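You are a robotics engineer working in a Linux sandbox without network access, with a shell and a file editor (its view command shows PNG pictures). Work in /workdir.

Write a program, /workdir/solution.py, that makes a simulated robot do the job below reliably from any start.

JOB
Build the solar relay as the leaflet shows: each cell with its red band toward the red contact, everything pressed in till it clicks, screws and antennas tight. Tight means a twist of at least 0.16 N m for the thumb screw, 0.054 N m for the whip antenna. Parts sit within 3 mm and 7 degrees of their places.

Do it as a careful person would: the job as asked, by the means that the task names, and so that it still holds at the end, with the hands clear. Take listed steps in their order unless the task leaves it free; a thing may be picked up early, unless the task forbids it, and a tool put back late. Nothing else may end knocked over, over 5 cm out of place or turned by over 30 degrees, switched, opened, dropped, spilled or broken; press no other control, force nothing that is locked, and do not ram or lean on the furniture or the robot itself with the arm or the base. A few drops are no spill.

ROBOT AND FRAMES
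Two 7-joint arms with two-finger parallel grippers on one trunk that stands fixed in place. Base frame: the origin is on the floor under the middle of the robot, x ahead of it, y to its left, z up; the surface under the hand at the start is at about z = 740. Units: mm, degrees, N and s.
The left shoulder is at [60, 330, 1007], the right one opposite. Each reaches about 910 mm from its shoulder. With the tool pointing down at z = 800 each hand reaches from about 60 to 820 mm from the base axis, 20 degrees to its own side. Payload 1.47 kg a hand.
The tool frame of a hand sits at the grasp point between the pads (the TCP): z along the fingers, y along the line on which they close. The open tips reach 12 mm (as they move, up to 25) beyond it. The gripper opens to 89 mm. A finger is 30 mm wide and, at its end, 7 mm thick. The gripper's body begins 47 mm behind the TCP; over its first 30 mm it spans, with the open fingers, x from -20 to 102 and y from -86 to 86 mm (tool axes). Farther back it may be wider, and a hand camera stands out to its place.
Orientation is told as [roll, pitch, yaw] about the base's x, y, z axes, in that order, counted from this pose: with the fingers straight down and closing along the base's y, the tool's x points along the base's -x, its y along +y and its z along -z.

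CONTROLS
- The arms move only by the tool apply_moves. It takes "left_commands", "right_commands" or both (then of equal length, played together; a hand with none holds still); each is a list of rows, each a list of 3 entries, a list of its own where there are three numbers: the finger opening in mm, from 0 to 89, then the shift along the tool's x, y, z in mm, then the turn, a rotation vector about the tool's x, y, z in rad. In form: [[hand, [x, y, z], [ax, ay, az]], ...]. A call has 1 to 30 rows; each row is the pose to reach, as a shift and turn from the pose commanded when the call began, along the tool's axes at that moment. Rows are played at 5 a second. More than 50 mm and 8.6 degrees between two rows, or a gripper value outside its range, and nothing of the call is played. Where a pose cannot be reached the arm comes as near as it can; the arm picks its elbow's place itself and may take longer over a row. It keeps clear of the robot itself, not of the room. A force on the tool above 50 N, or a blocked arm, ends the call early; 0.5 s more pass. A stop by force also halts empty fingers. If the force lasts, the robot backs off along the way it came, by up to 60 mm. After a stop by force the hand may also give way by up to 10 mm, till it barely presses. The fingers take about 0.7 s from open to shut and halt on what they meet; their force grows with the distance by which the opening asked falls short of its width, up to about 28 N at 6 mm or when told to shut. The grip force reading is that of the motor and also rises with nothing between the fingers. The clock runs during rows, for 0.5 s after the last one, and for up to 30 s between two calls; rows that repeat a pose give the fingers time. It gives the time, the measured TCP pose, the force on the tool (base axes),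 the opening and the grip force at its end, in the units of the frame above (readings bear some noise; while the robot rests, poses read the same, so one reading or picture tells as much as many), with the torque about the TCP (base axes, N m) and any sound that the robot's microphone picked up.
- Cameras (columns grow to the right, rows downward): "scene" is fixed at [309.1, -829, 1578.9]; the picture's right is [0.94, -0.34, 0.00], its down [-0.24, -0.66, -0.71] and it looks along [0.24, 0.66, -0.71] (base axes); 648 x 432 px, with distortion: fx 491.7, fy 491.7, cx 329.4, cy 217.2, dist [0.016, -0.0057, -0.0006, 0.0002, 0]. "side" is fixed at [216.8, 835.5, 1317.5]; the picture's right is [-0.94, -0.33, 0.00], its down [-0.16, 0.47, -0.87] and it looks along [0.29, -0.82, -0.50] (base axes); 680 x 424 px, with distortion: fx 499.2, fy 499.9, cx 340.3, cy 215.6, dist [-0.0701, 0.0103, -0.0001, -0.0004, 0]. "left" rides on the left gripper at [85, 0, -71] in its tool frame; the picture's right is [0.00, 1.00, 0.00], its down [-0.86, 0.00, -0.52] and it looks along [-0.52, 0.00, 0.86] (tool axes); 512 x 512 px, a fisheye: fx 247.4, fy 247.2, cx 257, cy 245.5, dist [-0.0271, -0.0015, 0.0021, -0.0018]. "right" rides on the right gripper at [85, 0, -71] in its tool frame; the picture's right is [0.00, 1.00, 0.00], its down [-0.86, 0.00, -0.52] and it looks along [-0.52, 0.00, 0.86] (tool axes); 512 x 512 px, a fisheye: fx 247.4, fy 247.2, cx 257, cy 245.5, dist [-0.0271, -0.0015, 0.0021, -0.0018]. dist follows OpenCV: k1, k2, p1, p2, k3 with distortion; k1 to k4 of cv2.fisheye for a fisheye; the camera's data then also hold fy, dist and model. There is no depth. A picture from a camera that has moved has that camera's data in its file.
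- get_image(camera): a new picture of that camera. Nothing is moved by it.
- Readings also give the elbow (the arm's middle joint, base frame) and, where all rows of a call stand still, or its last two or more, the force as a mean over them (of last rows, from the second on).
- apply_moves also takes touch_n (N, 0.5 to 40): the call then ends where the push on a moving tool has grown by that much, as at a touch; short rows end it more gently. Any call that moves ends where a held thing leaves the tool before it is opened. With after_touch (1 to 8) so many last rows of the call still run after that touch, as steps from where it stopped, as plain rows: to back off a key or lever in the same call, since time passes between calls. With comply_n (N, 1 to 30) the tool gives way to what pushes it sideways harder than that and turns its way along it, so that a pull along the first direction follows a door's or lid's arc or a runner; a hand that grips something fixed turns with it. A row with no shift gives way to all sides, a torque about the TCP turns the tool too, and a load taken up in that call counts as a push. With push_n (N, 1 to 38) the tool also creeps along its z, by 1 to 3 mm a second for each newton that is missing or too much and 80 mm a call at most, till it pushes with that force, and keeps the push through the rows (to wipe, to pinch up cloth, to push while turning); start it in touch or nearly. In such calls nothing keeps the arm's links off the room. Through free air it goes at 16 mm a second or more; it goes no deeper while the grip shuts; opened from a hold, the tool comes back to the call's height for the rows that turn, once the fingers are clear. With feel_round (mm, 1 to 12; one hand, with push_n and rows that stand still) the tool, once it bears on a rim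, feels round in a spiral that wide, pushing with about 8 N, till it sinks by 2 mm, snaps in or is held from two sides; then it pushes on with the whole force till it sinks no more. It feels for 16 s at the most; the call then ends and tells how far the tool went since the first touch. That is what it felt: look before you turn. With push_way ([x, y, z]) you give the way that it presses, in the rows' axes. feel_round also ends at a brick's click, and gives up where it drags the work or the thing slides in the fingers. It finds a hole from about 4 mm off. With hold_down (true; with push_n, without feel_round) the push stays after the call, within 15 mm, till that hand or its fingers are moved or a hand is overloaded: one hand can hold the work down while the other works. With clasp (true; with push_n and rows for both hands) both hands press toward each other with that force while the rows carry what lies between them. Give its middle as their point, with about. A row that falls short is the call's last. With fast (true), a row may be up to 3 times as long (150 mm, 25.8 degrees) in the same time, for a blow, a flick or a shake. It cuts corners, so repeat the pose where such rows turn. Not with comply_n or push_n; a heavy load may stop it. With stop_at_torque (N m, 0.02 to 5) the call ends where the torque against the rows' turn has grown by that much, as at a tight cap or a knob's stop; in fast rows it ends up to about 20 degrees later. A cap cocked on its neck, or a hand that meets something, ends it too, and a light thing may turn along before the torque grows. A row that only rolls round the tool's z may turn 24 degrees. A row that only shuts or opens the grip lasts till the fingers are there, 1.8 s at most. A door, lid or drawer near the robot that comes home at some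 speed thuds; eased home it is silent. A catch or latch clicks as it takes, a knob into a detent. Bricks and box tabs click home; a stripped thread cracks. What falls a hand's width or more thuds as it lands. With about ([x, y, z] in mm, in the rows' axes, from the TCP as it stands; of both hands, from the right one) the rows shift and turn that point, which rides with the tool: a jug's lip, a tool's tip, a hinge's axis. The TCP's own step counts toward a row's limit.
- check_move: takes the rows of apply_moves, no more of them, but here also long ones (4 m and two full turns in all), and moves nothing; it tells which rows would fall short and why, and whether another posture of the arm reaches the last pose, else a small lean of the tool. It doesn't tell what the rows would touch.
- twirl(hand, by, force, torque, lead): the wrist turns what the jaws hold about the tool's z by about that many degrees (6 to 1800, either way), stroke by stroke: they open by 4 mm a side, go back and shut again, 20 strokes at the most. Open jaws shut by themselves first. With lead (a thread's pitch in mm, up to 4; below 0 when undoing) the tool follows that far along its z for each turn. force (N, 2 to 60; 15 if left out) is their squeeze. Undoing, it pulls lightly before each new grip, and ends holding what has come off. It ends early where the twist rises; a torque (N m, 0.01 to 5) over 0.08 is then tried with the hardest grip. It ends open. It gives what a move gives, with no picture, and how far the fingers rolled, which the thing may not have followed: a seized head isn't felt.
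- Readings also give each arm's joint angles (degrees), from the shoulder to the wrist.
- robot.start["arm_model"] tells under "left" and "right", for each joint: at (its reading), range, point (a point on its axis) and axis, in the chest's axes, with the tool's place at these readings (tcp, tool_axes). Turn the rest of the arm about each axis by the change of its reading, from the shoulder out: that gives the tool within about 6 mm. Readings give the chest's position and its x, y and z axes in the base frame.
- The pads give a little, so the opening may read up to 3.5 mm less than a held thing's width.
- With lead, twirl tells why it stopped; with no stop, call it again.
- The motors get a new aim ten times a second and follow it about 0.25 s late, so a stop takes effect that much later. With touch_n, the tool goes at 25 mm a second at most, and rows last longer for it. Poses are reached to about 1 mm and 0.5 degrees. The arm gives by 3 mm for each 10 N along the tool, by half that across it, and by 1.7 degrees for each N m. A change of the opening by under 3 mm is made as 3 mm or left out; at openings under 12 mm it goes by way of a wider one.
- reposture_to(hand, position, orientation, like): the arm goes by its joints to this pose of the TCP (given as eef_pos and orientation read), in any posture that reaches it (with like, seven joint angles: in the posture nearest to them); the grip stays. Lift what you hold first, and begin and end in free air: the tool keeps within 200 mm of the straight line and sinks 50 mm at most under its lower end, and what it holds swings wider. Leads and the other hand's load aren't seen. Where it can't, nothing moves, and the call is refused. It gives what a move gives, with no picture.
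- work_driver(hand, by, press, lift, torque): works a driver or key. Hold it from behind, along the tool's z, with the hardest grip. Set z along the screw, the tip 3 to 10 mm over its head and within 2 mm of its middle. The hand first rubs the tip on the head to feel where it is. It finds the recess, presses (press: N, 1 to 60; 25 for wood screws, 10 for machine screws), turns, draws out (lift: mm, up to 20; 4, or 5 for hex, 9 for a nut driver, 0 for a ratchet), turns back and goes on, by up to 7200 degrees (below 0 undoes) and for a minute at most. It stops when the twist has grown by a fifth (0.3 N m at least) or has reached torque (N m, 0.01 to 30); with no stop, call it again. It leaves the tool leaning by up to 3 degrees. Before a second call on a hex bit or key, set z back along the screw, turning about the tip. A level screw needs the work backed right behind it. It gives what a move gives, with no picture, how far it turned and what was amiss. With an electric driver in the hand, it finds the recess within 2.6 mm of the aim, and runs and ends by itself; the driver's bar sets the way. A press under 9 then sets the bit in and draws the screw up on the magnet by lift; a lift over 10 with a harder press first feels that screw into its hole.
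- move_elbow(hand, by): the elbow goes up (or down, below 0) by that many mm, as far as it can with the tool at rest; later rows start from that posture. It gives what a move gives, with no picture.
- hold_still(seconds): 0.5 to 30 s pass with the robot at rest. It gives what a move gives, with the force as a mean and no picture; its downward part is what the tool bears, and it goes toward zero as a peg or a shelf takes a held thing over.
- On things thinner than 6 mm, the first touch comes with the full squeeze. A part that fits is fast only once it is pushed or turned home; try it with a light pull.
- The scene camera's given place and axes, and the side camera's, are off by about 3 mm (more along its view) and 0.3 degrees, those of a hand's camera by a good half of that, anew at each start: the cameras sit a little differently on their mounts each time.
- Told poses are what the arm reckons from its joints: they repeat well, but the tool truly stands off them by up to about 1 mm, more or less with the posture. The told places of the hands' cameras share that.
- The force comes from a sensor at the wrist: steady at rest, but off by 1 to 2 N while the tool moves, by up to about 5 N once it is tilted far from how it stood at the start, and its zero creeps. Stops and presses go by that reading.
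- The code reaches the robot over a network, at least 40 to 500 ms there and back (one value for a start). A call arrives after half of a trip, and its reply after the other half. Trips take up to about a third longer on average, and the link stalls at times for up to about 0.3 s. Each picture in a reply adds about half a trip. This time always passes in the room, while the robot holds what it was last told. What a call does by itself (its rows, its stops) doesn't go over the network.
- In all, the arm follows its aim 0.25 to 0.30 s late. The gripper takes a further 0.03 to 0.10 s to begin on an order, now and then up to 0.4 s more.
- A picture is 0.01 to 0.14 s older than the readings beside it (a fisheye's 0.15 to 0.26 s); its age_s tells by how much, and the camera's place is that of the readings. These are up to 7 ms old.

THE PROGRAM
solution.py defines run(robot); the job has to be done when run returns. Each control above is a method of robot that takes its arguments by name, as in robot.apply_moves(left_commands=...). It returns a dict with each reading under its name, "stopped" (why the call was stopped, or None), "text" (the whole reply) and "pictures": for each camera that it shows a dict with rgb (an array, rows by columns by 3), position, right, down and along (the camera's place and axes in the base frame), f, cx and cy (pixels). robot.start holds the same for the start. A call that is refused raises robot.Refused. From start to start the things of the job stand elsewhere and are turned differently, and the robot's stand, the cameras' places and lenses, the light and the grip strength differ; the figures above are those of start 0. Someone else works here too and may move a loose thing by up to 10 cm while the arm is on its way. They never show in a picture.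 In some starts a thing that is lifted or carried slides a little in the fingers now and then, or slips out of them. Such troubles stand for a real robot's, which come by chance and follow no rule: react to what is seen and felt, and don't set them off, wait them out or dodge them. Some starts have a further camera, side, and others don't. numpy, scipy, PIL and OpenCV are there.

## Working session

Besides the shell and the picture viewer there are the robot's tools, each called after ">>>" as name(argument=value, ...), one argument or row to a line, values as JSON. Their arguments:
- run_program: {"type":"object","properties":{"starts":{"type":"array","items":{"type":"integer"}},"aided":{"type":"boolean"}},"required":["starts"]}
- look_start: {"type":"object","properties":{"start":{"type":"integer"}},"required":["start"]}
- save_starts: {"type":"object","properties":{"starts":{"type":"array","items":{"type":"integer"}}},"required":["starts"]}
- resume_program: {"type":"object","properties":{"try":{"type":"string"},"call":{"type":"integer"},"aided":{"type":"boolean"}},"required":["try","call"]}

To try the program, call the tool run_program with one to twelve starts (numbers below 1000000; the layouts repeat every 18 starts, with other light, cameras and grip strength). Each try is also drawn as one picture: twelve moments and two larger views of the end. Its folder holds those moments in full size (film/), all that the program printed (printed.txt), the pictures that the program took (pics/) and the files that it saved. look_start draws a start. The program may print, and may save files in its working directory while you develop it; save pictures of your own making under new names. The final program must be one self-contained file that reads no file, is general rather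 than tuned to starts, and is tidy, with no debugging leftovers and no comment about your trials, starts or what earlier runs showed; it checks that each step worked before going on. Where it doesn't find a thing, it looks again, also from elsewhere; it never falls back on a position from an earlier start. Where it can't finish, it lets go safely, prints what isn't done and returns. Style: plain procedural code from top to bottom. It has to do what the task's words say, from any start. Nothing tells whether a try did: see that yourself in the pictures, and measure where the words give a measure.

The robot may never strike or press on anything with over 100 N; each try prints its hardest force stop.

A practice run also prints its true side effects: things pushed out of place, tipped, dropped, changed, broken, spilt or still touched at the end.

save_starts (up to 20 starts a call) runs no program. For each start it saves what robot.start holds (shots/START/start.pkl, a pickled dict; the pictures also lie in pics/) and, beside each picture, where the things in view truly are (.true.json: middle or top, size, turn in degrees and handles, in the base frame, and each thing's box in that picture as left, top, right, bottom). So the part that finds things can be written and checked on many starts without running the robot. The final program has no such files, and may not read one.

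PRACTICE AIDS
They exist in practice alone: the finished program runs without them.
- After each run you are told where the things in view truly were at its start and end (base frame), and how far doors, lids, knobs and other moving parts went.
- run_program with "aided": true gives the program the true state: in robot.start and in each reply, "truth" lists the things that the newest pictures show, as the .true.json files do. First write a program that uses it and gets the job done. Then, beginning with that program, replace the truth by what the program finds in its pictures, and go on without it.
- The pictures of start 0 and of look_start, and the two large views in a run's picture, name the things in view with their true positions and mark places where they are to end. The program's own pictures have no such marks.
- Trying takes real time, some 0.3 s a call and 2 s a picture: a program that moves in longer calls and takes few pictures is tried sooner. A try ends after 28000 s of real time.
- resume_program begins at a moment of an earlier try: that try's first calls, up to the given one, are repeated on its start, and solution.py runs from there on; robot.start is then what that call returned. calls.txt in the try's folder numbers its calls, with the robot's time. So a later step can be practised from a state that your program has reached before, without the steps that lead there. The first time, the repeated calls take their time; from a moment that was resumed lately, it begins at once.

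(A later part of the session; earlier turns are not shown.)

```bash
cd /workdir && cat src/55_motion.py src/60_plan.py
```

```text
# ---------------------------------------------------------------- moving

class Trouble(Exception):
    """A step went wrong in a way that a new look and a new try may mend."""


class Refusal(Trouble):
    """The robot would not play a call; nothing moved."""


def order(control, **arguments):
    """Calls a control and keeps its readings."""
    try:
        reply = getattr(STATE["robot"], control)(**arguments)
    except STATE["robot"].Refused as refusal:
        raise Refusal(f"{control} was refused: {refusal}") from refusal
    STATE["now"] = {**STATE["now"], **reply}
    STATE["heard"] += str(reply.get("heard") or "")
    return reply


def tool(hand):
    pose = shift(*STATE["now"][hand + "_eef_pos"])
    pose[:3, :3] = Rotation.from_euler("xyz", STATE["now"][hand + "_orientation"], degrees=True).as_matrix()
    return pose @ DOWN


def opening(hand):
    return float(np.clip(STATE["now"][hand + "_opening"], 0, 89))


def force(hand):
    return STATE["now"][hand + "_force"] - STATE["tare"][hand]


def tare(hand):
    STATE["tare"][hand] = np.array(STATE["now"][hand + "_force"])


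def rows_to(hand, goals, step, rest=0):
    """Rows along straight lines from the tool's measured pose through the goals."""
    poses = [tool(hand)]
    for goal in goals:
        length, angle = apart(poses[-1], goal)
        poses += list(between(poses[-1], goal, max(1, math.ceil(length / step), math.ceil(angle / 8))))
    sixes = [untwist(inverse(poses[0]) @ pose) for pose in poses[1:] + poses[-1:] * rest]
    return [[STATE["grip"][hand], six[:3].tolist(), six[3:].tolist()] for six in sixes]


def move(hand, *goals, step=35, rest=0, **options):
    while len(rows_to(hand, goals, step, rest)) > 30 and step < 45:
        step *= 1.1
    reply = order("apply_moves", **{hand + "_commands": rows_to(hand, goals, step, rest)}, **options)
    check_load(hand)
    return reply


def check_load(hand):
    """Notices a part that has left the fingers."""
    thing = held(hand)
    if thing is not None and opening(hand) < 0.45 * thing["width"]:
        thing.update(hand=None, pose=None, last=tool(hand) @ thing["hold"])
        raise Trouble(f"the {thing['name']} slipped out of the fingers")


def glide(hand, *goals, step=35):
    """A move through free air."""
    reply = move(hand, *goals, step=step)
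    if reply["stopped"]:
        raise Trouble("a move was stopped: " + reply["stopped"])


def settle(hand, goal):
    for _ in range(3):
        length, angle = apart(tool(hand), goal)
        if length < 0.7 and angle < 0.4:
            return
        glide(hand, goal, step=15)
    if apart(tool(hand), goal)[0] > 2.5:
        raise Trouble("the arm falls short of its goal")


def set_grip(hand, width):
    STATE["grip"][hand] = float(width)
    order("apply_moves", **{hand + "_commands": [[float(width), [0, 0, 0], [0, 0, 0]]]})


def swing(hand, pose, joints, halvings=3):
    """Goes to a pose along a straight line in joint angles; in stages, if the robot will not do it at once."""
    angles = Rotation.from_matrix((pose @ DOWN)[:3, :3]).as_euler("xyz", degrees=True)
    try:
        reply = order("reposture_to", hand=hand, position=pose[:3, 3].tolist(), orientation=angles.tolist(),
                      like=joints.tolist())
    except Refusal:
        if not halvings:
            return glide(hand, pose)
        halfway = (STATE["now"][hand + "_joint angles"] + joints) / 2
        swing(hand, chain(hand, halfway[None])[0][0], halfway, halvings - 1)
        return swing(hand, pose, joints, halvings - 1)
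    check_load(hand)
    if reply["stopped"]:
        raise Trouble("a swing was stopped: " + reply["stopped"])


def ways_out(hand, pose, maps, points):
    """Poses above and nearer to the shoulder that a straight move reaches: pose, joint angles, detour."""
    inward = (STATE["arms"][hand]["point"][0] - pose[:3, 3]) * [1, 1, 0]
    spare = max(np.linalg.norm(inward) - 380, 0)
    steps = [(0, 0), (20, 0), (45, 0), (75, 0), (110, 0), (45, 40), (80, 70), (130, 60), (130, 170), (190, 260)]
    poses = [shift(*(rise * UP + min(pull, spare) * unit(inward))) @ pose for rise, pull in steps]
    joints, costs = postures(hand, poses)
    least = min(headroom(maps[1], pose, points)[0] - 1, 8)
    return [(end, angles, rise + pull / 2) for end, angles, cost, (rise, pull) in zip(poses, joints, costs, steps)
            if np.isfinite(cost) and headroom(maps[1], between(pose, end, 20), points).min() > least]


def swing_is_clear(hand, start, end, maps, points):
    joints = np.linspace(start, end, 40)
    poses = chain(hand, joints)[0]
    places = poses[:, :3, 3]
    bulge = np.linalg.norm(places - np.linspace(places[0], places[-1], 40), axis=1).max()
    return (bulge < 170 and places[:, 2].min() > min(places[0, 2], places[-1, 2]) - 40
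            and headroom(maps[2], poses, points).min() > 18 and arm_room(maps, hand, joints).min() > 15)


def travel(hand, goal):
    """Takes the tool to a pose in free air, passing over everything no higher than is needed."""
    for other in HANDS:
        if other != hand and not STATE["aside"][other]:
            park(other)
    STATE["aside"][hand] = False
    go_over(hand, goal)


def go_over(hand, goal):
    maps, points = relief(standing()), travel_points(hand)
    here, now = tool(hand), np.array(STATE["now"][hand + "_joint angles"])
    ends = ways_out(hand, goal, maps, points)
    if not ends:
        raise Trouble("a pose is out of reach")
    least = min(headroom(maps[1], [here, goal], points).min() - 1, 10)
    if (np.abs(ends[0][1] - now).max() < 25 and apart(here, goal)[0] < 160
            and headroom(maps[1], between(here, goal, 25), points).min() > least):
        return glide(hand, goal)
    starts = ways_out(hand, here, maps, points)
    followed = solve(hand, [start for start, _, _ in starts], seeds=[now] * len(starts))[0] if starts else []
    starts = [(start, angles, detour) for (start, _, detour), angles in zip(starts, followed)] + [(here, now, 1)]
    for start, end in sorted(itertools.product(starts, ends), key=lambda pair: pair[0][2] + pair[1][2]):
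        if swing_is_clear(hand, start[1], end[1], maps, points):
            if start[2] > 1:
                glide(hand, start[0])
            swing(hand, *end[:2])
            if end[2] > 0:
                glide(hand, goal, step=25)
            return
    raise Trouble("there is no clear way")


def park(hand):
    side = 1 if hand == "left" else -1
    go_over(hand, shift(330, side * 540, 1000) @ turn("z", 180 + side * 20) @ DOWN)
    STATE["aside"][hand] = True


# ---------------------------------------------------------------- choosing grasps

ACROSS_X = turn("z", 90)
PAD_SPOTS = list(itertools.product((0, -7, 7), (-1, 1, 2.5, 4, 5.5, 8, 11, 15)))
EDGE_SPOTS = list(itertools.product((0, -9, 9, -13, 13), (2, 2.5, 4, 8)))


def module_pinches(kind):
    length, width = CANS[kind][:2]
    return [(shift(0, 1.5, 14.5) @ ACROSS_X, length, (width / 2, 4), 0), (shift(0, 1.5, 14.5), width, (length / 2, 4), 0.3),
            (shift(0, 0, 8.8) @ ACROSS_X, 28, (15, 0), 2.5), (shift(0, 0, 8.8), 32, (13, 0), 2.5),
            (shift(z=3.5), PLUGS[kind][2], (6, 3), 2)]


def pinches(kind):
    """Where a part may be pinched: a frame whose y is the closing line, the width, the half sizes of the patch, a cost."""
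    if kind in SOCKETS:
        return module_pinches(kind)
    return dict(
        cell=[(np.eye(4), 18, (0, 13), 0)],
        fuse=[(shift(z=17) @ ACROSS_X, 19, (2.5, 2.5), 0), (shift(z=17), 6, (9, 2.5), 0.5),
              (shift(z=10) @ ACROSS_X, 19, (2.5, 2.5), 0)],
        capsule=[(shift(z=22), 16, (0, 7), 0)],
        keeper=[(shift(z=7), 13, (13, 4), 0), (shift(z=6) @ turn("x", 90), 12, (13, 5), 1),
                (shift(z=7) @ ACROSS_X, 62, (6, 4), 3)],
        lid=[(shift(z=40.5) @ ACROSS_X, 26, (9, 8), 0), (shift(z=40.5), 20, (12, 8), 1)],
        screw=[(shift(z=46), 23, (0, 5), 0), (shift(z=19), 5, (0, 13), 0.5), (shift(z=9), 5, (0, 8), 2.5)],
        panel=[(shift(z=14), 56, (13, 2.5), 0)],
        vent=[(shift(z=11.5), 18, (0, 4.5), 0)],
        antenna=[(shift(z=78), 9.5, (0, 14), 0), (shift(z=48), 10, (0, 14), 1.5), (shift(z=18), 13, (0, 11), 2)])[kind]


@functools.cache
def spins(kind):
    """The turns of a part that leave it as it was."""
    count = dict(cell=24, capsule=24, screw=24, vent=24, antenna=24, fuse=2, keeper=2, panel=2).get(kind, 1)
    turns = [turn("z", 360 * k / count) for k in range(count)]
    if kind == "capsule":
        turns += [spin @ shift(z=30) @ turn("x", 180) for spin in turns]
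    return np.array(turns)


@functools.cache
def grasps(kind):
    """All ways to hold a part: the tool's pose in its frame, the width, a cost, and a number for the tool's bearing."""
    part = STATE["models"][kind]
    found = dict(pose=[], width=[], cost=[], bearing=[])
    bearings = itertools.product(pinches(kind), range(0, 360, 10), (0, 180) if len(spins(kind)) == 1 else (0,))
    for bearing, ((frame, width, (length, height), cost), pitch, flip) in enumerate(bearings):
        patch = np.array([(x, 0, z) for x in np.linspace(-length, length, 5) for z in np.linspace(-height, height, 7)])
        fingers, palm = hand_points(round(width + 2))[0][::2], hand_shape(width + 2, fingers=False)
        for offset, depth in EDGE_SPOTS if kind == "fuse" else PAD_SPOTS:
            local = turn("y", pitch) @ turn("z", flip) @ DOWN @ shift(offset, 0, depth - tips(width))
            on_pad, pose = carry(inverse(local), patch), frame @ local
            share = ((np.abs(on_pad[:, 0]) < 14.8) & (on_pad[:, 2] < tips(width) - 1.2)).mean()
            if (share > 0.3 and distance(part, carry(pose, fingers)).min() > 0.7
                    and distance(palm, carry(inverse(pose), part["corners"])).min() > 2):
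                worth = cost + 4 * (1 - share) ** 2 + 0.1 * abs(offset) + 0.02 * depth
                for key, value in zip(found, (pose, width, worth, bearing)):
                    found[key].append(value)
    return {key: np.array(values) for key, values in found.items()}


def crowding(maps, poses, width, gap):
    """A cost for tool poses by how near the hand comes to things, shut or opened by gap, and to grasps that failed;
    infinite where it would touch."""
    fingers, body = hand_points(round(width + gap))
    fingers = np.r_[fingers, hand_points(round(width))[0]]
    costs = np.full(len(poses), np.inf)
    free = np.flatnonzero(headroom(maps[0], poses, fingers[::9]) > 0.3)
    free = free[headroom(maps[1], poses[free], body[::7]) > 4]
    free = free[headroom(maps[0], poses[free], fingers) > 0.3]
    free = free[headroom(maps[1], poses[free], body) > 4]
    costs[free] = sum(cost * (headroom(maps[level], poses[free], points[::3]) < least) for level, points, least, cost in
                      ((0, fingers, 1.2, 0.7), (1, fingers, 0.3, 1.0), (2, fingers, 0.3, 0.3), (2, body, 4, 3.0)))
    for failed in STATE["failed"]:
        alike = (np.abs((poses[:, :3, 1:3] * failed[:3, 1:3]).sum(1)) > 0.94).all(1)
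        costs += 2.5 * alike * (np.linalg.norm(poses[:, :3, 3] - failed[:3, 3], axis=1) < 20)
    return costs


def reach_costs(hand, poses, maps):
    joints, costs = postures(hand, poses)
    return np.where(arm_room(maps, hand, joints) > 15, costs, np.inf)


def approaches(hand, kind, poses, maps, chosen, gap=6, easy_lean=90, roll=45):
    """For the chosen grasps and each of these poses of the part: what it costs to have the hand there."""
    table = {key: values[chosen] for key, values in grasps(kind).items()}
    tools = np.asarray(poses, np.float32)[None] @ table["pose"][:, None].astype(np.float32)
    wrists = tools[..., :3, 3] - 260 * tools[..., :3, 2] - STATE["arms"][hand]["point"][0]
    possible = ((lean(tools) < 76) & (np.abs(tools[..., 2, 1]) < math.sin(math.radians(roll)))
                & (np.linalg.norm(wrists, axis=-1) < 745))
    costs = np.where(possible, lean(tools) / 40 + (lean(tools) / easy_lean) ** 2, np.inf)
    for width in np.unique(table["width"]):
        these = possible & (table["width"] == width)[:, None]
        costs[these] += crowding(maps, tools[these], width, gap)
    rows, columns = np.nonzero(np.isfinite(costs))
    if len(rows):
        _, first, back = np.unique(table["bearing"][rows] * len(poses) + columns, return_index=True, return_inverse=True)
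        costs[rows, columns] += reach_costs(hand, tools[rows[first], columns[first]].astype(float), maps)[back]
    return costs


def best_approaches(hand, kind, pose, maps, **options):
    """For every grasp: the least cost of holding a part at this pose, and the spin of the part that gives it."""
    costs = approaches(hand, kind, pose @ spins(kind), maps, slice(None), **options)
    return grasps(kind)["cost"] + costs.min(1), spins(kind)[costs.argmin(1)]


def best_picks(hand, thing, maps):
    """For every grasp: the cost of picking the part up so, its spin, and how much wider the fingers come down."""
    wide, wide_spins = best_approaches(hand, thing["kind"], thing["pose"], maps, gap=12)
    narrow, narrow_spins = best_approaches(hand, thing["kind"], thing["pose"], maps, gap=6)
    tight = narrow + 1.5 < wide
    return (np.minimum(wide, narrow + 1.5) + 0.3 * STATE["aside"][hand],
            np.where(tight[:, None, None], narrow_spins, wide_spins), np.where(tight, 6, 12))


def finger_block(poses, widths):
    """One box round both fingers for each tool pose: its middle, axes and half sizes."""
    ends = np.array([tips(width) for width in widths])
    halves = np.c_[np.full(len(widths), 16), widths / 2 + 18, np.full(len(widths), 35)]
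    return poses[:, :3, 3] + (ends - 35)[:, None] * poses[:, :3, 2], poses[:, :3, :3], halves


def sharing(givers, giver_widths, takers, taker_widths):
    """For each pair of tool poses on one part: a cost for both hands holding it at once. Crossed closing lines are
    best, as the second pinch then squares up what the first left loose."""
    one, one_axes, one_halves = finger_block(givers, giver_widths)
    other, other_axes, other_halves = finger_block(takers, taker_widths)
    turns, offsets = np.einsum("nji,mjk->nmik", one_axes, other_axes), other[None] - one[:, None]
    gaps = np.maximum(
        np.abs(np.einsum("nji,nmj->nmi", one_axes, offsets)) - one_halves[:, None]
        - np.einsum("nmik,mk->nmi", np.abs(turns), other_halves),
        np.abs(np.einsum("mji,nmj->nmi", other_axes, offsets)) - other_halves[None]
        - np.einsum("nmik,ni->nmk", np.abs(turns), one_halves)).max(2)
    cameras = np.linalg.norm((takers @ MOUNT)[None, :, :3, 3] - (givers @ MOUNT)[:, None, :3, 3], axis=2)
    fine = (gaps > 1.2) & (cameras > 120) & (turns[..., 2, 2] < 0.1) & (turns[..., 2, 2] > -0.8)
    return np.where(fine, 2 / np.maximum(gaps, 1) - turns[..., 2, 2] + 0.8 * np.abs(turns[..., 1, 1]), np.inf)


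def grip_of(hand, kind, index, spin, gap=12):
    """A grasp to be made: the part's pose is first turned by spin, then the tool stands at pose in it."""
    return dict(hand=hand, pose=grasps(kind)["pose"][index], width=grasps(kind)["width"][index], spin=spin, gap=gap)


def endings(kind, goal, maps):
    """For each hand and grasp: the cost of getting the part to the goal once it is held so, the spin that it has
    there, and the other hand's grasp if it is passed on first."""
    table = grasps(kind)
    places = {hand: best_approaches(hand, kind, goal, maps, easy_lean=10, roll=12) for hand in HANDS}
    quarters = spins(kind)[::6 if len(spins(kind)) > 2 else 1]
    ways = {}
    for hand, other in (HANDS, HANDS[::-1]):
        costs, turned = places[hand][0] - table["cost"], places[hand][1].copy()
        takers = [None] * len(costs)
        offers = [(index, spin) for index in np.argsort(places[other][0])[:40] for spin in quarters
                  if np.isfinite(places[other][0][index])]
        if offers:
            chosen = [index for index, _ in offers]
            second = np.array([spin @ table["pose"][index] for index, spin in offers]), table["width"][chosen]
            passed = 3 + places[other][0][chosen] + in_batches(
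                lambda some: sharing(table["pose"][some], table["width"][some], *second), np.arange(len(costs)), 200)
            for giver in np.flatnonzero(passed.min(1) < costs):
                index, spin = offers[passed[giver].argmin()]
                costs[giver], turned[giver] = passed[giver].min(), places[other][1][index]
                takers[giver] = grip_of(other, kind, index, spin)
        ways[hand] = dict(costs=costs, turned=turned, takers=takers)
    return ways


def free_spots(maps, radius):
    """A few places on the table with room around them, in easy reach of both hands."""
    room = cv2.distanceTransform((maps[0] < TABLE + 1).astype(np.uint8), cv2.DIST_L2, 3)
    grid = np.array(list(itertools.product(range(360, 660, 15), range(-560, 300, 15))))
    free = room[tuple((grid - MAP_CORNER).T)] - radius
    worth = np.where(free > 20, np.minimum(free, 90) - 0.12 * np.hypot(*(grid - (440, -40)).T), -np.inf)
    spots = []
    while len(spots) < 5 and np.isfinite(worth.max()):
        spots.append(grid[worth.argmax()])
        worth[np.hypot(*(grid - spots[-1]).T) < 110] = -np.inf
    return spots


def plan_stopover(thing, goal, maps, picks, ways):
    """Ways to set a part down so that it can be taken to the goal from there, or is nearer to that."""
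    kind = thing["kind"]
    table, turns = grasps(kind), spins(kind)
    stops = np.array([shift(x, y, TABLE) @ turn("z", yaw) @ rest for x, y in free_spots(maps, model(thing)["radius"])
                      for rest in rests(kind) for yaw in range(0, 360, 30 if len(turns) < 24 or abs(rest[2, 2]) < 0.9 else 360)])
    if not len(stops):
        return []
    spun = (stops[:, None] @ turns).reshape(-1, 4, 4)

    def by_stop(hand, costs, **options):
        ranked = np.argsort(costs)[:np.isfinite(costs).sum()]
        chosen = ranked[np.sort(np.unique(table["bearing"][ranked] * 100 + (table["cost"][ranked] // 0.7), return_index=True)[1])][:80]
        totals = costs[chosen, None] + approaches(hand, kind, spun, maps, chosen, roll=8, **options)
        return chosen, totals.reshape(len(chosen), len(stops), len(turns))

    upright = (stops[:, None] @ turns)[..., 2, :3] @ goal[2, :3]
    onward = 30 + np.degrees(np.arccos(np.clip(upright.max(1), -1, 1))) / 4
    for hand in HANDS:
        totals = by_stop(hand, table["cost"] + ways[hand]["costs"], gap=12)[1]
        onward = np.minimum(onward, totals.min((0, 2), initial=np.inf))
    plans = []
    for hand in HANDS:
        costs, pick_spins, gaps = picks[hand]
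        chosen, totals = by_stop(hand, costs)
        totals = totals + onward[:, None] + 3
        if np.isfinite(totals).any():
            row, stop, spin = np.unravel_index(totals.argmin(), totals.shape)
            index = chosen[row]
            plans.append(dict(cost=totals.min(), first=grip_of(hand, kind, index, pick_spins[index], gaps[index]),
                              stop=stops[stop] @ turns[spin]))
    return plans


def rough_frames(thing, maps):
    """Tool frames about points on a part's long axis, for which the gripper's body has room; and a cost for each."""
    part = model(thing)
    sizes = np.ptp(part["corners"], axis=0)
    places = np.arange(-2, 3) * max(11, sizes.max() / 6)
    ways = np.array(list(itertools.product(places[np.abs(places) < sizes.max() / 2 - 7], range(0, 360, 10),
                                           range(0, 75, 8), range(-27, 28, 9))))
    frames = np.tile(np.eye(4), (len(ways), 1, 1))
    frames[:, :3, :3] = Rotation.from_euler("ZYX", ways[:, 1:], degrees=True).as_matrix() @ DOWN[:3, :3]
    frames[:, :3, 3] = carry(thing["pose"], part["middle"] + ways[:, :1] * np.eye(3)[sizes.argmax()])
    free = headroom(maps[0], lifted(frames, 8) @ shift(z=-22), hand_points(30)[1][::5]) > 0
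    return frames[free], np.abs(ways[free]) @ (1 / 25, 0, 1 / 40, 1 / 8)


def rough_grasps(thing, frames, frame_costs):
    """Tool poses near the frames whose pads would close on a part, square to it or not: poses, widths and costs."""
    points = carry(thing["pose"], np.r_[model(thing)["skin"]["points"][::2], model(thing)["edges"][:, :3]])
    x, y, z = np.einsum("nji,npj->inp", frames[:, :3, :3], points - frames[:, None, :3, 3]).astype(np.float32)
    found = []
    for offset, depth in itertools.product((0, -7, 7, -13, 13), (-3, 0, 2.2, 4.5, 7)):
        swept = (np.abs(x - offset) < 16.5) & (z < depth + 1)
        low, high = y.min(1, where=swept, initial=99), y.max(1, where=swept, initial=-99)
        touched = [swept & (np.abs(y - end[:, None]) < 0.8) for end in (low, high)]
        firm = [(side & (z < depth - 3) & (np.abs(x - offset) < 13)).any(1) for side in touched]
        askew = np.abs(np.subtract(*[(x * side).sum(1) / np.maximum(side.sum(1), 1) for side in touched]))
        for k in np.flatnonzero(firm[0] & firm[1] & (high - low > 4) & (high - low < 80)):
            width = high[k] - low[k]
            found.append((frames[k] @ shift(offset, (low[k] + high[k]) / 2, depth - tips(width)), 2 * math.ceil(width / 2),
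                          frame_costs[k] + askew[k] / 10 + abs(offset) / 10 - depth / 4))
    return [np.array(values) for values in zip(*found)] or (np.zeros((0, 4, 4)), np.zeros(0), np.zeros(0))


def plan_rescue(thing, maps):
    """Ways to pinch a part that lies awkwardly, so that it can be laid down in the open."""
    frames, frame_costs = rough_frames(thing, maps)
    plans = []
    for hand in HANDS:
        near = np.isfinite(postures(hand, frames @ shift(z=-30))[1])
        poses, widths, costs = rough_grasps(thing, frames[near], frame_costs[near])
        for width in np.unique(widths):
            costs[widths == width] += crowding(maps, poses[widths == width], width, 7)
        costs[np.isfinite(costs)] += reach_costs(hand, poses[np.isfinite(costs)], maps)
        if np.isfinite(costs).any():
            best = costs.argmin()
            plans.append(dict(cost=costs[best], first=dict(hand=hand, pose=inverse(thing["pose"]) @ poses[best],
                                                           width=widths[best], spin=np.eye(4), gap=7, rough=True)))
    return plans


def plan_carry(thing, goal):
    """The best way to take a part from where it lies towards the goal. A plan has a first grasp, and either a stop
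    on the table or the spin at the goal and perhaps a second grasp."""
    kind, maps = thing["kind"], relief(standing(thing))
    picks = {hand: best_picks(hand, thing, maps) for hand in HANDS}
    ways, plans = endings(kind, goal, maps), []
    for hand in HANDS:
        costs, pick_spins, gaps = picks[hand]
        totals = costs + ways[hand]["costs"]
        best = totals.argmin()
        if np.isfinite(totals[best]):
            plans.append(dict(cost=totals[best], first=grip_of(hand, kind, best, pick_spins[best], gaps[best]),
                              second=ways[hand]["takers"][best], turned=ways[hand]["turned"][best]))
    if all(plan["cost"] > 6 for plan in plans):
        plans += plan_stopover(thing, goal, maps, picks, ways)
    plans = plans or plan_rescue(thing, maps)
    if not plans:
        raise Trouble(f"no hand can get at the {thing['name']}")
    return min(plans, key=lambda plan: plan["cost"])


def meeting(thing, grip):
    """A pose of a held part, low over the table, at which the other hand can take it so."""
    maps, giver = relief(standing()), thing["hand"]
    tools = {giver: inverse(thing["hold"]), grip["hand"]: grip["pose"]}
    left, right = tools["left"][:3, 2], tools["right"][:3, 2]
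    own = np.eye(4)
    own[:3, 1], own[:3, 2] = unit(right - left), -unit(right + left)
    own[:3, 0], own[:3, 3] = np.cross(own[:3, 1], own[:3, 2]), model(thing)["middle"]
    places = list(itertools.product((400, 460, 520), (-80, 0, 80), (70, 110, 160, 220), (-30, 0, 30), (0, -25)))
    poses = np.array([shift(x, y, TABLE + z) @ turn("z", yaw) @ turn("y", tilt) @ inverse(own) for x, y, z, yaw, tilt in places])
    costs = np.array([z / 60 + abs(yaw) / 60 + abs(y) / 300 for _, y, z, yaw, _ in places])
    costs += (above(maps[2], poses[:, None, :3, 3] * [1, 1, 0] + (TABLE + 1) * UP) < 0)
    for hand, pose in tools.items():
        for back in (0, 60):
            joints, awkward = postures(hand, poses @ pose @ shift(z=-back))
            room = np.minimum(headroom(maps[2], poses @ pose @ shift(z=-back), np.concatenate(hand_points(40))),
                              arm_room(maps, hand, joints))
            costs += np.where(room > 22, awkward, np.inf)
    if np.isinf(costs.min()):
        raise Trouble("the hands find no place to meet")
    return poses[costs.argmin()]
```

```bash
cd /workdir && cat src/70_steps.py src/80_job.py
```

```text
# ---------------------------------------------------------------- handling parts

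def along(pose, way, length):
    return shift(*(length * way)) @ pose


def press(hand, newtons, way=-UP, **options):
    move(hand, tool(hand), rest=6, push_n=float(newtons), push_way=(way @ tool(hand)[:3, :3]).tolist(), **options)


def bear(hand, newtons):
    """Pushes straight down with that force. The arm gives outward as well as up, so it has to creep along a slant."""
    outward = (tool(hand)[:3, 3] - STATE["arms"][hand]["point"][0]) * [1, 1, 0]
    slant = np.outer(unit(outward), UP) * (0.78 - np.linalg.norm(outward) / 1800)
    creep = (np.eye(3) + slant + slant.T) @ (newtons * UP - force(hand))
    sideways = creep[:2] / creep[2]
    way = unit(np.r_[sideways / max(1, np.linalg.norm(sideways) / 0.75), 1])
    press(hand, np.clip((newtons * UP + STATE["tare"][hand]) @ way, 1, 38), -way)


def ease(hand):
    if force(hand)[2] > 5:
        bear(hand, 0)


def touch_down(hand, goal):
    """Sinks from free air till the hand, or what it holds, meets something."""
    tare(hand)
    move(hand, goal, step=2, touch_n=2)


def close_on(thing, grip, pose, way):
    """Brings the open fingers round a part along a way, and shuts them."""
    hand, goal = grip["hand"], pose @ grip["pose"]
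    settle(hand, along(goal, way, -14))
    tare(hand)
    move(hand, goal, step=3, touch_n=4)
    if (goal[:3, 3] - tool(hand)[:3, 3]) @ way > 3:
        glide(hand, along(goal, way, -30), step=10)
        raise Trouble(f"the fingers met something on their way to the {thing['kind']}")
    set_grip(hand, 0)
    if opening(hand) < 2 or not grip.get("rough") and abs(opening(hand) - grip["width"]) > 4:
        set_grip(hand, grip["width"] + grip["gap"])
        glide(hand, along(goal, way, -30), step=10)
        raise Trouble(f"the fingers missed the {thing['kind']}")
    off = untwist(inverse(tool(hand)) @ goal) * [1, 0, 1, 0, 1, 0]
    thing.update(hand=hand, width=opening(hand), hold=twist(off) @ inverse(grip["pose"]))


def side_view(hand, pose, length=65):
    """A tool pose near the given one, from which the camera sees the same spot from elsewhere."""
    steps = [-length * unit(pose[:3, 0] * [1, 1, 0]), length * pose[:3, 1], -length * pose[:3, 1], -40 * pose[:3, 2], 10 * UP]
    poses = np.array([shift(*(step * [1, 1, 0] + 28 * UP)) @ pose for step in steps])
    maps, points = relief(standing()), travel_points(hand)
    for each, cost in zip(poses, reach_costs(hand, poses, maps)):
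        if np.isfinite(cost) and headroom(maps[1], between(pose, each, 10), points).min() > 4:
            return each
    return pose


def lift_out(hand, rise):
    """Lifts the hand. If what it holds is fast to something heavy, that is set down again and let go."""
    start, thing = tool(hand), held(hand)
    move(hand, lifted(start, rise), step=8)
    if thing is not None and force(hand)[2] < -2.4:
        move(hand, lifted(start, 1), step=4)
        let_go(thing, start @ thing["hold"])
        lose(thing, "is stuck")


def fetch(thing, grip):
    """Picks a part up, unless a close look shows that it lies otherwise than the grasp was planned for."""
    hand, planned = grip["hand"], thing["pose"] @ grip["spin"]
    thing["pose"], aim = planned, planned @ grip["pose"]
    way = unit(aim[2, 1] * aim[:3, 1] - UP)
    STATE["failed"].append(aim)
    set_grip(hand, grip["width"] + grip["gap"])
    travel(hand, side_view(hand, along(aim, way, -40)))
    views = [look(hand)]
    glide(hand, along(aim, way, -40))
    views.append(look(hand))
    refit_neighbours(thing, views)
    thing["pose"] = grounded(thing, locate(thing, views))
    goal, maps = (thing["pose"] @ grip["pose"])[None], relief(standing(thing))
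    length, angle = apart(aim, goal[0])
    if length > 8 or angle > 12 or np.isinf(crowding(maps, lifted(goal, 0.7), grip["width"], grip["gap"]) + postures(hand, goal)[1]):
        STATE["failed"].pop()
        return False
    close_on(thing, grip, thing["pose"], way)
    lift_out(hand, 22)
    STATE["failed"].pop()
    return True


def hand_over(thing, grip):
    giver, taker, width = thing["hand"], grip["hand"], thing["width"]
    thing["hold"] = thing["hold"] @ grip["spin"]
    travel(giver, meeting(thing, grip) @ inverse(thing["hold"]))
    set_grip(taker, grip["width"] + grip["gap"])
    STATE["aside"][taker] = False
    pose = tool(giver) @ thing["hold"]
    go_over(taker, pose @ grip["pose"] @ shift(-30, 0, -60))
    views = [look(taker)]
    glide(taker, pose @ grip["pose"] @ shift(z=-25), step=20)
    views.append(look(taker))
    check_load(giver)
    seen = locate_held(thing, views)
    close_on(thing, grip, seen, (seen @ grip["pose"])[:3, 2])
    set_grip(giver, width + 12)
    glide(giver, tool(giver) @ shift(z=-60), step=20)
    park(giver)


def let_go(thing, pose, gap=7):
    """Takes the load off the fingers, opens them and lifts them clear."""
    hand = thing["hand"]
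    ease(hand)
    thing.update(hand=None, pose=pose)
    for _ in range(3):
        set_grip(hand, thing["width"] + gap)
        if opening(hand) > thing["width"] + 2.5:
            break
        move(hand, lifted(tool(hand), 1.5))
    rise = carry(pose, model(thing)["corners"])[:, 2].max() - carry(tool(hand), [0, 0, tips(opening(hand))])[2]
    move(hand, lifted(tool(hand), max(rise, 0) + 22), step=12)


def put(thing, stop):
    """Sets a held part down on the table."""
    hand = thing["hand"]
    travel(hand, lifted(stop @ inverse(thing["hold"]), 25))
    check_hold(thing, look(hand))
    goal = stop @ inverse(thing["hold"])
    glide(hand, lifted(goal, 8), step=12)
    touch_down(hand, lifted(goal, -4))
    let_go(thing, stop, 12)


def lay_down(thing):
    """Sets a held part down in the open, the same way up as it is held."""
    hand, maps = thing["hand"], relief(standing())
    pose = tool(hand) @ thing["hold"]
    low = min(carry(pose, model(thing)["corners"])[:, 2].min(), carry(tool(hand), travel_points(hand))[:, 2].min() - 1)
    stops = np.array([shift(x, y, TABLE - low) @ turn("z", yaw) @ shift(*-carry(pose, model(thing)["middle"])[:2]) @ pose
                      for x, y in free_spots(maps, model(thing)["radius"]) for yaw in range(0, 360, 30)]).reshape(-1, 4, 4)
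    goals = stops @ inverse(thing["hold"])
    costs = reach_costs(hand, goals, maps) + crowding(maps, goals, thing["width"], 12) + np.arange(len(goals)) / 30
    if np.isinf(costs.min(initial=np.inf)):
        raise Trouble(f"there is no room to set the {thing['kind']} down")
    goal = goals[costs.argmin()]
    travel(hand, lifted(goal, 15))
    touch_down(hand, lifted(goal, -6))
    let_go(thing, stops[costs.argmin()], 12)


def take_up(thing, seat):
    """Gets a part into the hand that is to fit it; gives the seat as it is spun for that."""
    for _ in range(8):
        goal = where(STATE["things"]["case0"]) @ seat
        thing["pose"] = grounded(thing, where(thing))
        plan = plan_carry(thing, goal)
        if not fetch(thing, plan["first"]):
            continue
        if "turned" in plan:
            if plan["second"]:
                hand_over(thing, plan["second"])
            return seat @ plan["turned"]
        if "stop" in plan:
            put(thing, plan["stop"])
        else:
            lay_down(thing)
        thing.update(last=thing["pose"], pose=thing["pose"] if "stop" in plan else None)
    raise Trouble(f"the {thing['kind']} does not come to lie well")


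def line_up(thing, seat):
    """Brings a held part to just over its seat; gives the tool's pose with the part home."""
    hand, case = thing["hand"], STATE["things"]["case0"]
    rise = -headroom(relief([case])[1], case["pose"] @ seat, model(thing)["edges"][:, :3])[0]
    views = []
    for _ in range(2):
        goal = lifted(case["pose"] @ seat @ inverse(thing["hold"]), rise + 6)
        if views:
            go_over(hand, goal)
        else:
            travel(hand, side_view(hand, lifted(goal, 15), 30 + 0.7 * model(thing)["radius"]))
        views.append(look(hand))
        check_load(hand)
        check_hold(thing, views[-1])
        locate_case(views)
    goal = case["pose"] @ seat @ inverse(thing["hold"])
    settle(hand, lifted(goal, rise + 3))
    return goal


# ---------------------------------------------------------------- fitting parts

TWISTS = dict(screw=0.21, antenna=0.075)
TURNING_GRIPS = dict(screw=(41, 23), antenna=(66, 9.5))
LOOSE_FITS = ("capsule", "lid")
MOUTHS = dict(cell=15, capsule=6, keeper=5, lid=2.8, screw=10, panel=7, vent=4, antenna=4)


def height(hand, goal):
    return tool(hand)[2, 3] - goal[2, 3]


def clicked():
    return "snap" in STATE["heard"] or "click" in STATE["heard"]


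def enter(thing, goal):
    """Feels a part into the mouth of its seat. It is in once it is nearer to home than the rim would let it be;
    a plug that meets its spring at the rim is in once it sinks under a push."""
    hand, newtons = thing["hand"], 5 if thing["kind"] in TWISTS else 12
    STATE["heard"] = ""
    touch_down(hand, lifted(goal, -3))
    mouth = MOUTHS.get(thing["kind"], height(hand, goal) - 1.2)

    def inside():
        return clicked() or height(hand, goal) < mouth

    if not inside():
        bear(hand, newtons)
    if not inside():
        press(hand, newtons, comply_n=1.5)
    if not inside():
        press(hand, newtons, feel_round=3.5)
    return inside()


def insert(thing, seat):
    """Starts a held part in its seat; gives the tool's pose with the part home."""
    goal = line_up(thing, seat)
    thing["seat"] = goal @ thing["hold"]
    if not enter(thing, goal):
        ease(thing["hand"])
        raise Trouble(f"the {thing['name']} does not find its seat")
    return goal


def press_top(thing, hand):
    """Presses a part home with the shut fingers."""
    top = np.r_[middle(thing)[:2], carry(thing["pose"], model(thing)["corners"])[:, 2].max()]
    set_grip(hand, 0)
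    goal = shift(*top - carry(tool(hand), [0, 0, tips(0)])) @ tool(hand)
    settle(hand, lifted(goal, 16))
    touch_down(hand, lifted(goal, -2))
    for newtons in (12, 24, 34, 44):
        if not clicked() and height(hand, goal) > -2:
            bear(hand, newtons)
    left = height(hand, goal)
    ease(hand)
    glide(hand, lifted(goal, 30), step=12)
    if not clicked() and abs(left) > 1.2:
        lose(thing, "does not go home")


def push_in(thing, seat, goal):
    """Pushes a part home that has entered its seat; gives the hand that is over it in the end."""
    hand, case, loose = thing["hand"], STATE["things"]["case0"], thing["kind"] in LOOSE_FITS
    for newtons in (8,) if loose else (20, 28, 36, 43):
        if not clicked() and height(hand, goal) > -4:
            bear(hand, newtons)
    ease(hand)
    case["pose"] = shift(*(tool(hand) - goal)[:2, 3]) @ case["pose"]
    let_go(thing, case["pose"] @ seat)
    if not loose and not clicked():
        press_top(thing, hand)
    return hand


def grip_along(thing, pose):
    """Takes a new grip on a part that stands in its thread, so that the wrist turns about the part's axis.
    Gives the hand that has it."""
    hand, (level, width) = thing["hand"], TURNING_GRIPS[thing["kind"]]
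    nose = heading(tool(hand) @ DOWN) - heading(pose)
    grips = np.array([pose @ turn("z", nose + yaw) @ shift(z=level) @ DOWN @ shift(z=-tips(width)) for yaw in range(0, 360, 15)])
    if thing["kind"] == "antenna" and np.isfinite(postures(hand, grips[:1])[1][0]):
        thing.update(hand=None, pose=pose)
        if apart(tool(hand), grips[0])[1] > 1.5 or math.dist(tool(hand)[:2, 3], grips[0, :2, 3]) > 1.5:
            set_grip(hand, width + 7)
            settle(hand, grips[0])
        return hand
    let_go(thing, pose)
    choices = []
    for side in HANDS:
        joints, costs = postures(side, grips)
        costs += np.abs(joints[:, 6]) / 100 + (side != hand)
        choices.append((costs.min(), side, costs.argmin()))
    _, hand, best = min(choices)
    set_grip(hand, width + 10)
    travel(hand, lifted(grips[best], 40))
    settle(hand, grips[best])
    return hand


def screw_in(thing, seat, goal):
    """Screws a part tight that has entered its seat; gives the hand that is over it in the end."""
    hand, case = thing["hand"], STATE["things"]["case0"]
    press(hand, 4, comply_n=1.5)
    ease(hand)
    locate_case([look(hand)])
    hand = grip_along(thing, lifted(case["pose"] @ seat, np.clip(height(hand, goal), 0, 3)))
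    thing["pose"] = case["pose"] @ seat
    for _ in range(5):
        stop = order("twirl", hand=hand, by=1800, force=15, torque=TWISTS[thing["kind"]], lead=0.8)["stopped"] or ""
        if "torque asked" in stop or "hold nothing" in stop:
            break
    STATE["grip"][hand] = opening(hand)
    glide(hand, lifted(tool(hand), 50), step=12)
    if "torque asked" not in stop:
        lose(thing, "does not get tight")
    return hand


def confirm(thing, hand):
    """Looks whether a part has stayed at its seat; in doubt, from two more sides."""
    poses = np.array([shift(*step) @ thing["pose"] for step in itertools.product(np.arange(-3, 3.1), repeat=3)])

    def shows(views):
        return rate(thing, [evidence(view, thing, thing["pose"]) for view in views], poses).max() > 0.4

    if not shows([look(hand)]) and not shows(look_closely(thing, thing["pose"])):
        lose(thing, "has not stayed at its seat")


def build_in(thing, seat):
    """Makes a part that is home one thing with the case."""
    case, solids = STATE["things"]["case0"], model(STATE["things"]["case0"])["solids"]
    if thing["kind"] == "lid":
        solids = [solid for solid in solids if (np.abs(solid["top"][:, :2]).max(0) > (94, 59)).any()]
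    case.update(kind="case with " + thing["name"], parts=case["parts"] + [(thing["kind"], seat)])
    STATE["models"][case["kind"]] = model_of(solids + [moved(solid, seat) for solid in model(thing)["solids"]])
    del STATE["things"][thing["name"]]


def recover():
    """Takes the hands up out of the work, and has them set down what they hold."""
    for hand in HANDS:
        if not STATE["aside"][hand]:
            lift_out(hand, 30)
    for hand in HANDS:
        thing = held(hand)
        if thing is not None:
            where(STATE["things"]["case0"])
            lay_down(thing)
            thing.update(last=thing["pose"], pose=None)


def fit_part(kind, seat):
    """Fits one part of a kind; tells whether that worked within some tries."""
    for attempt in range(10):
        try:
            if attempt:
                recover()
            thing = next(thing for thing in STATE["things"].values() if thing["kind"] == kind)
            turned = take_up(thing, seat)
            hand = (screw_in if kind in TWISTS else push_in)(thing, turned, insert(thing, turned))
            confirm(thing, hand)
            build_in(thing, seat)
            return True
        except Trouble as trouble:
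            print("Trouble:", trouble)
    return False


# ---------------------------------------------------------------- the job

def begin(robot):
    STATE.update(robot=robot, now=dict(robot.start), heard="", things={}, failed=[], grip=dict.fromkeys(HANDS, 89.0),
                 aside=dict.fromkeys(HANDS, False), tare=dict.fromkeys(HANDS, np.zeros(3)),
                 mounts=dict.fromkeys(HANDS, MOUNT), casts=dict.fromkeys(HANDS, np.ones(3, np.float32)),
                 tables=colour_tables(), models=all_models())
    read_arms(robot.start)


def withdraw():
    """Leaves the hands empty and clear of the work."""
    for _ in range(3):
        try:
            recover()
            for hand in HANDS:
                if not STATE["aside"][hand]:
                    park(hand)
            return
        except Trouble as trouble:
            print("Trouble:", trouble)


def run(robot):
    begin(robot)
    to_do = all_seats()
    try:
        find_everything()
        while to_do and fit_part(*to_do[0]):
            print("Fitted:", to_do.pop(0)[0])
    except Trouble as trouble:
        print("Trouble:", trouble)
    withdraw()
    print("Not done: " + ", ".join(kind for kind, _ in to_do) if to_do else "The relay is built.")
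```

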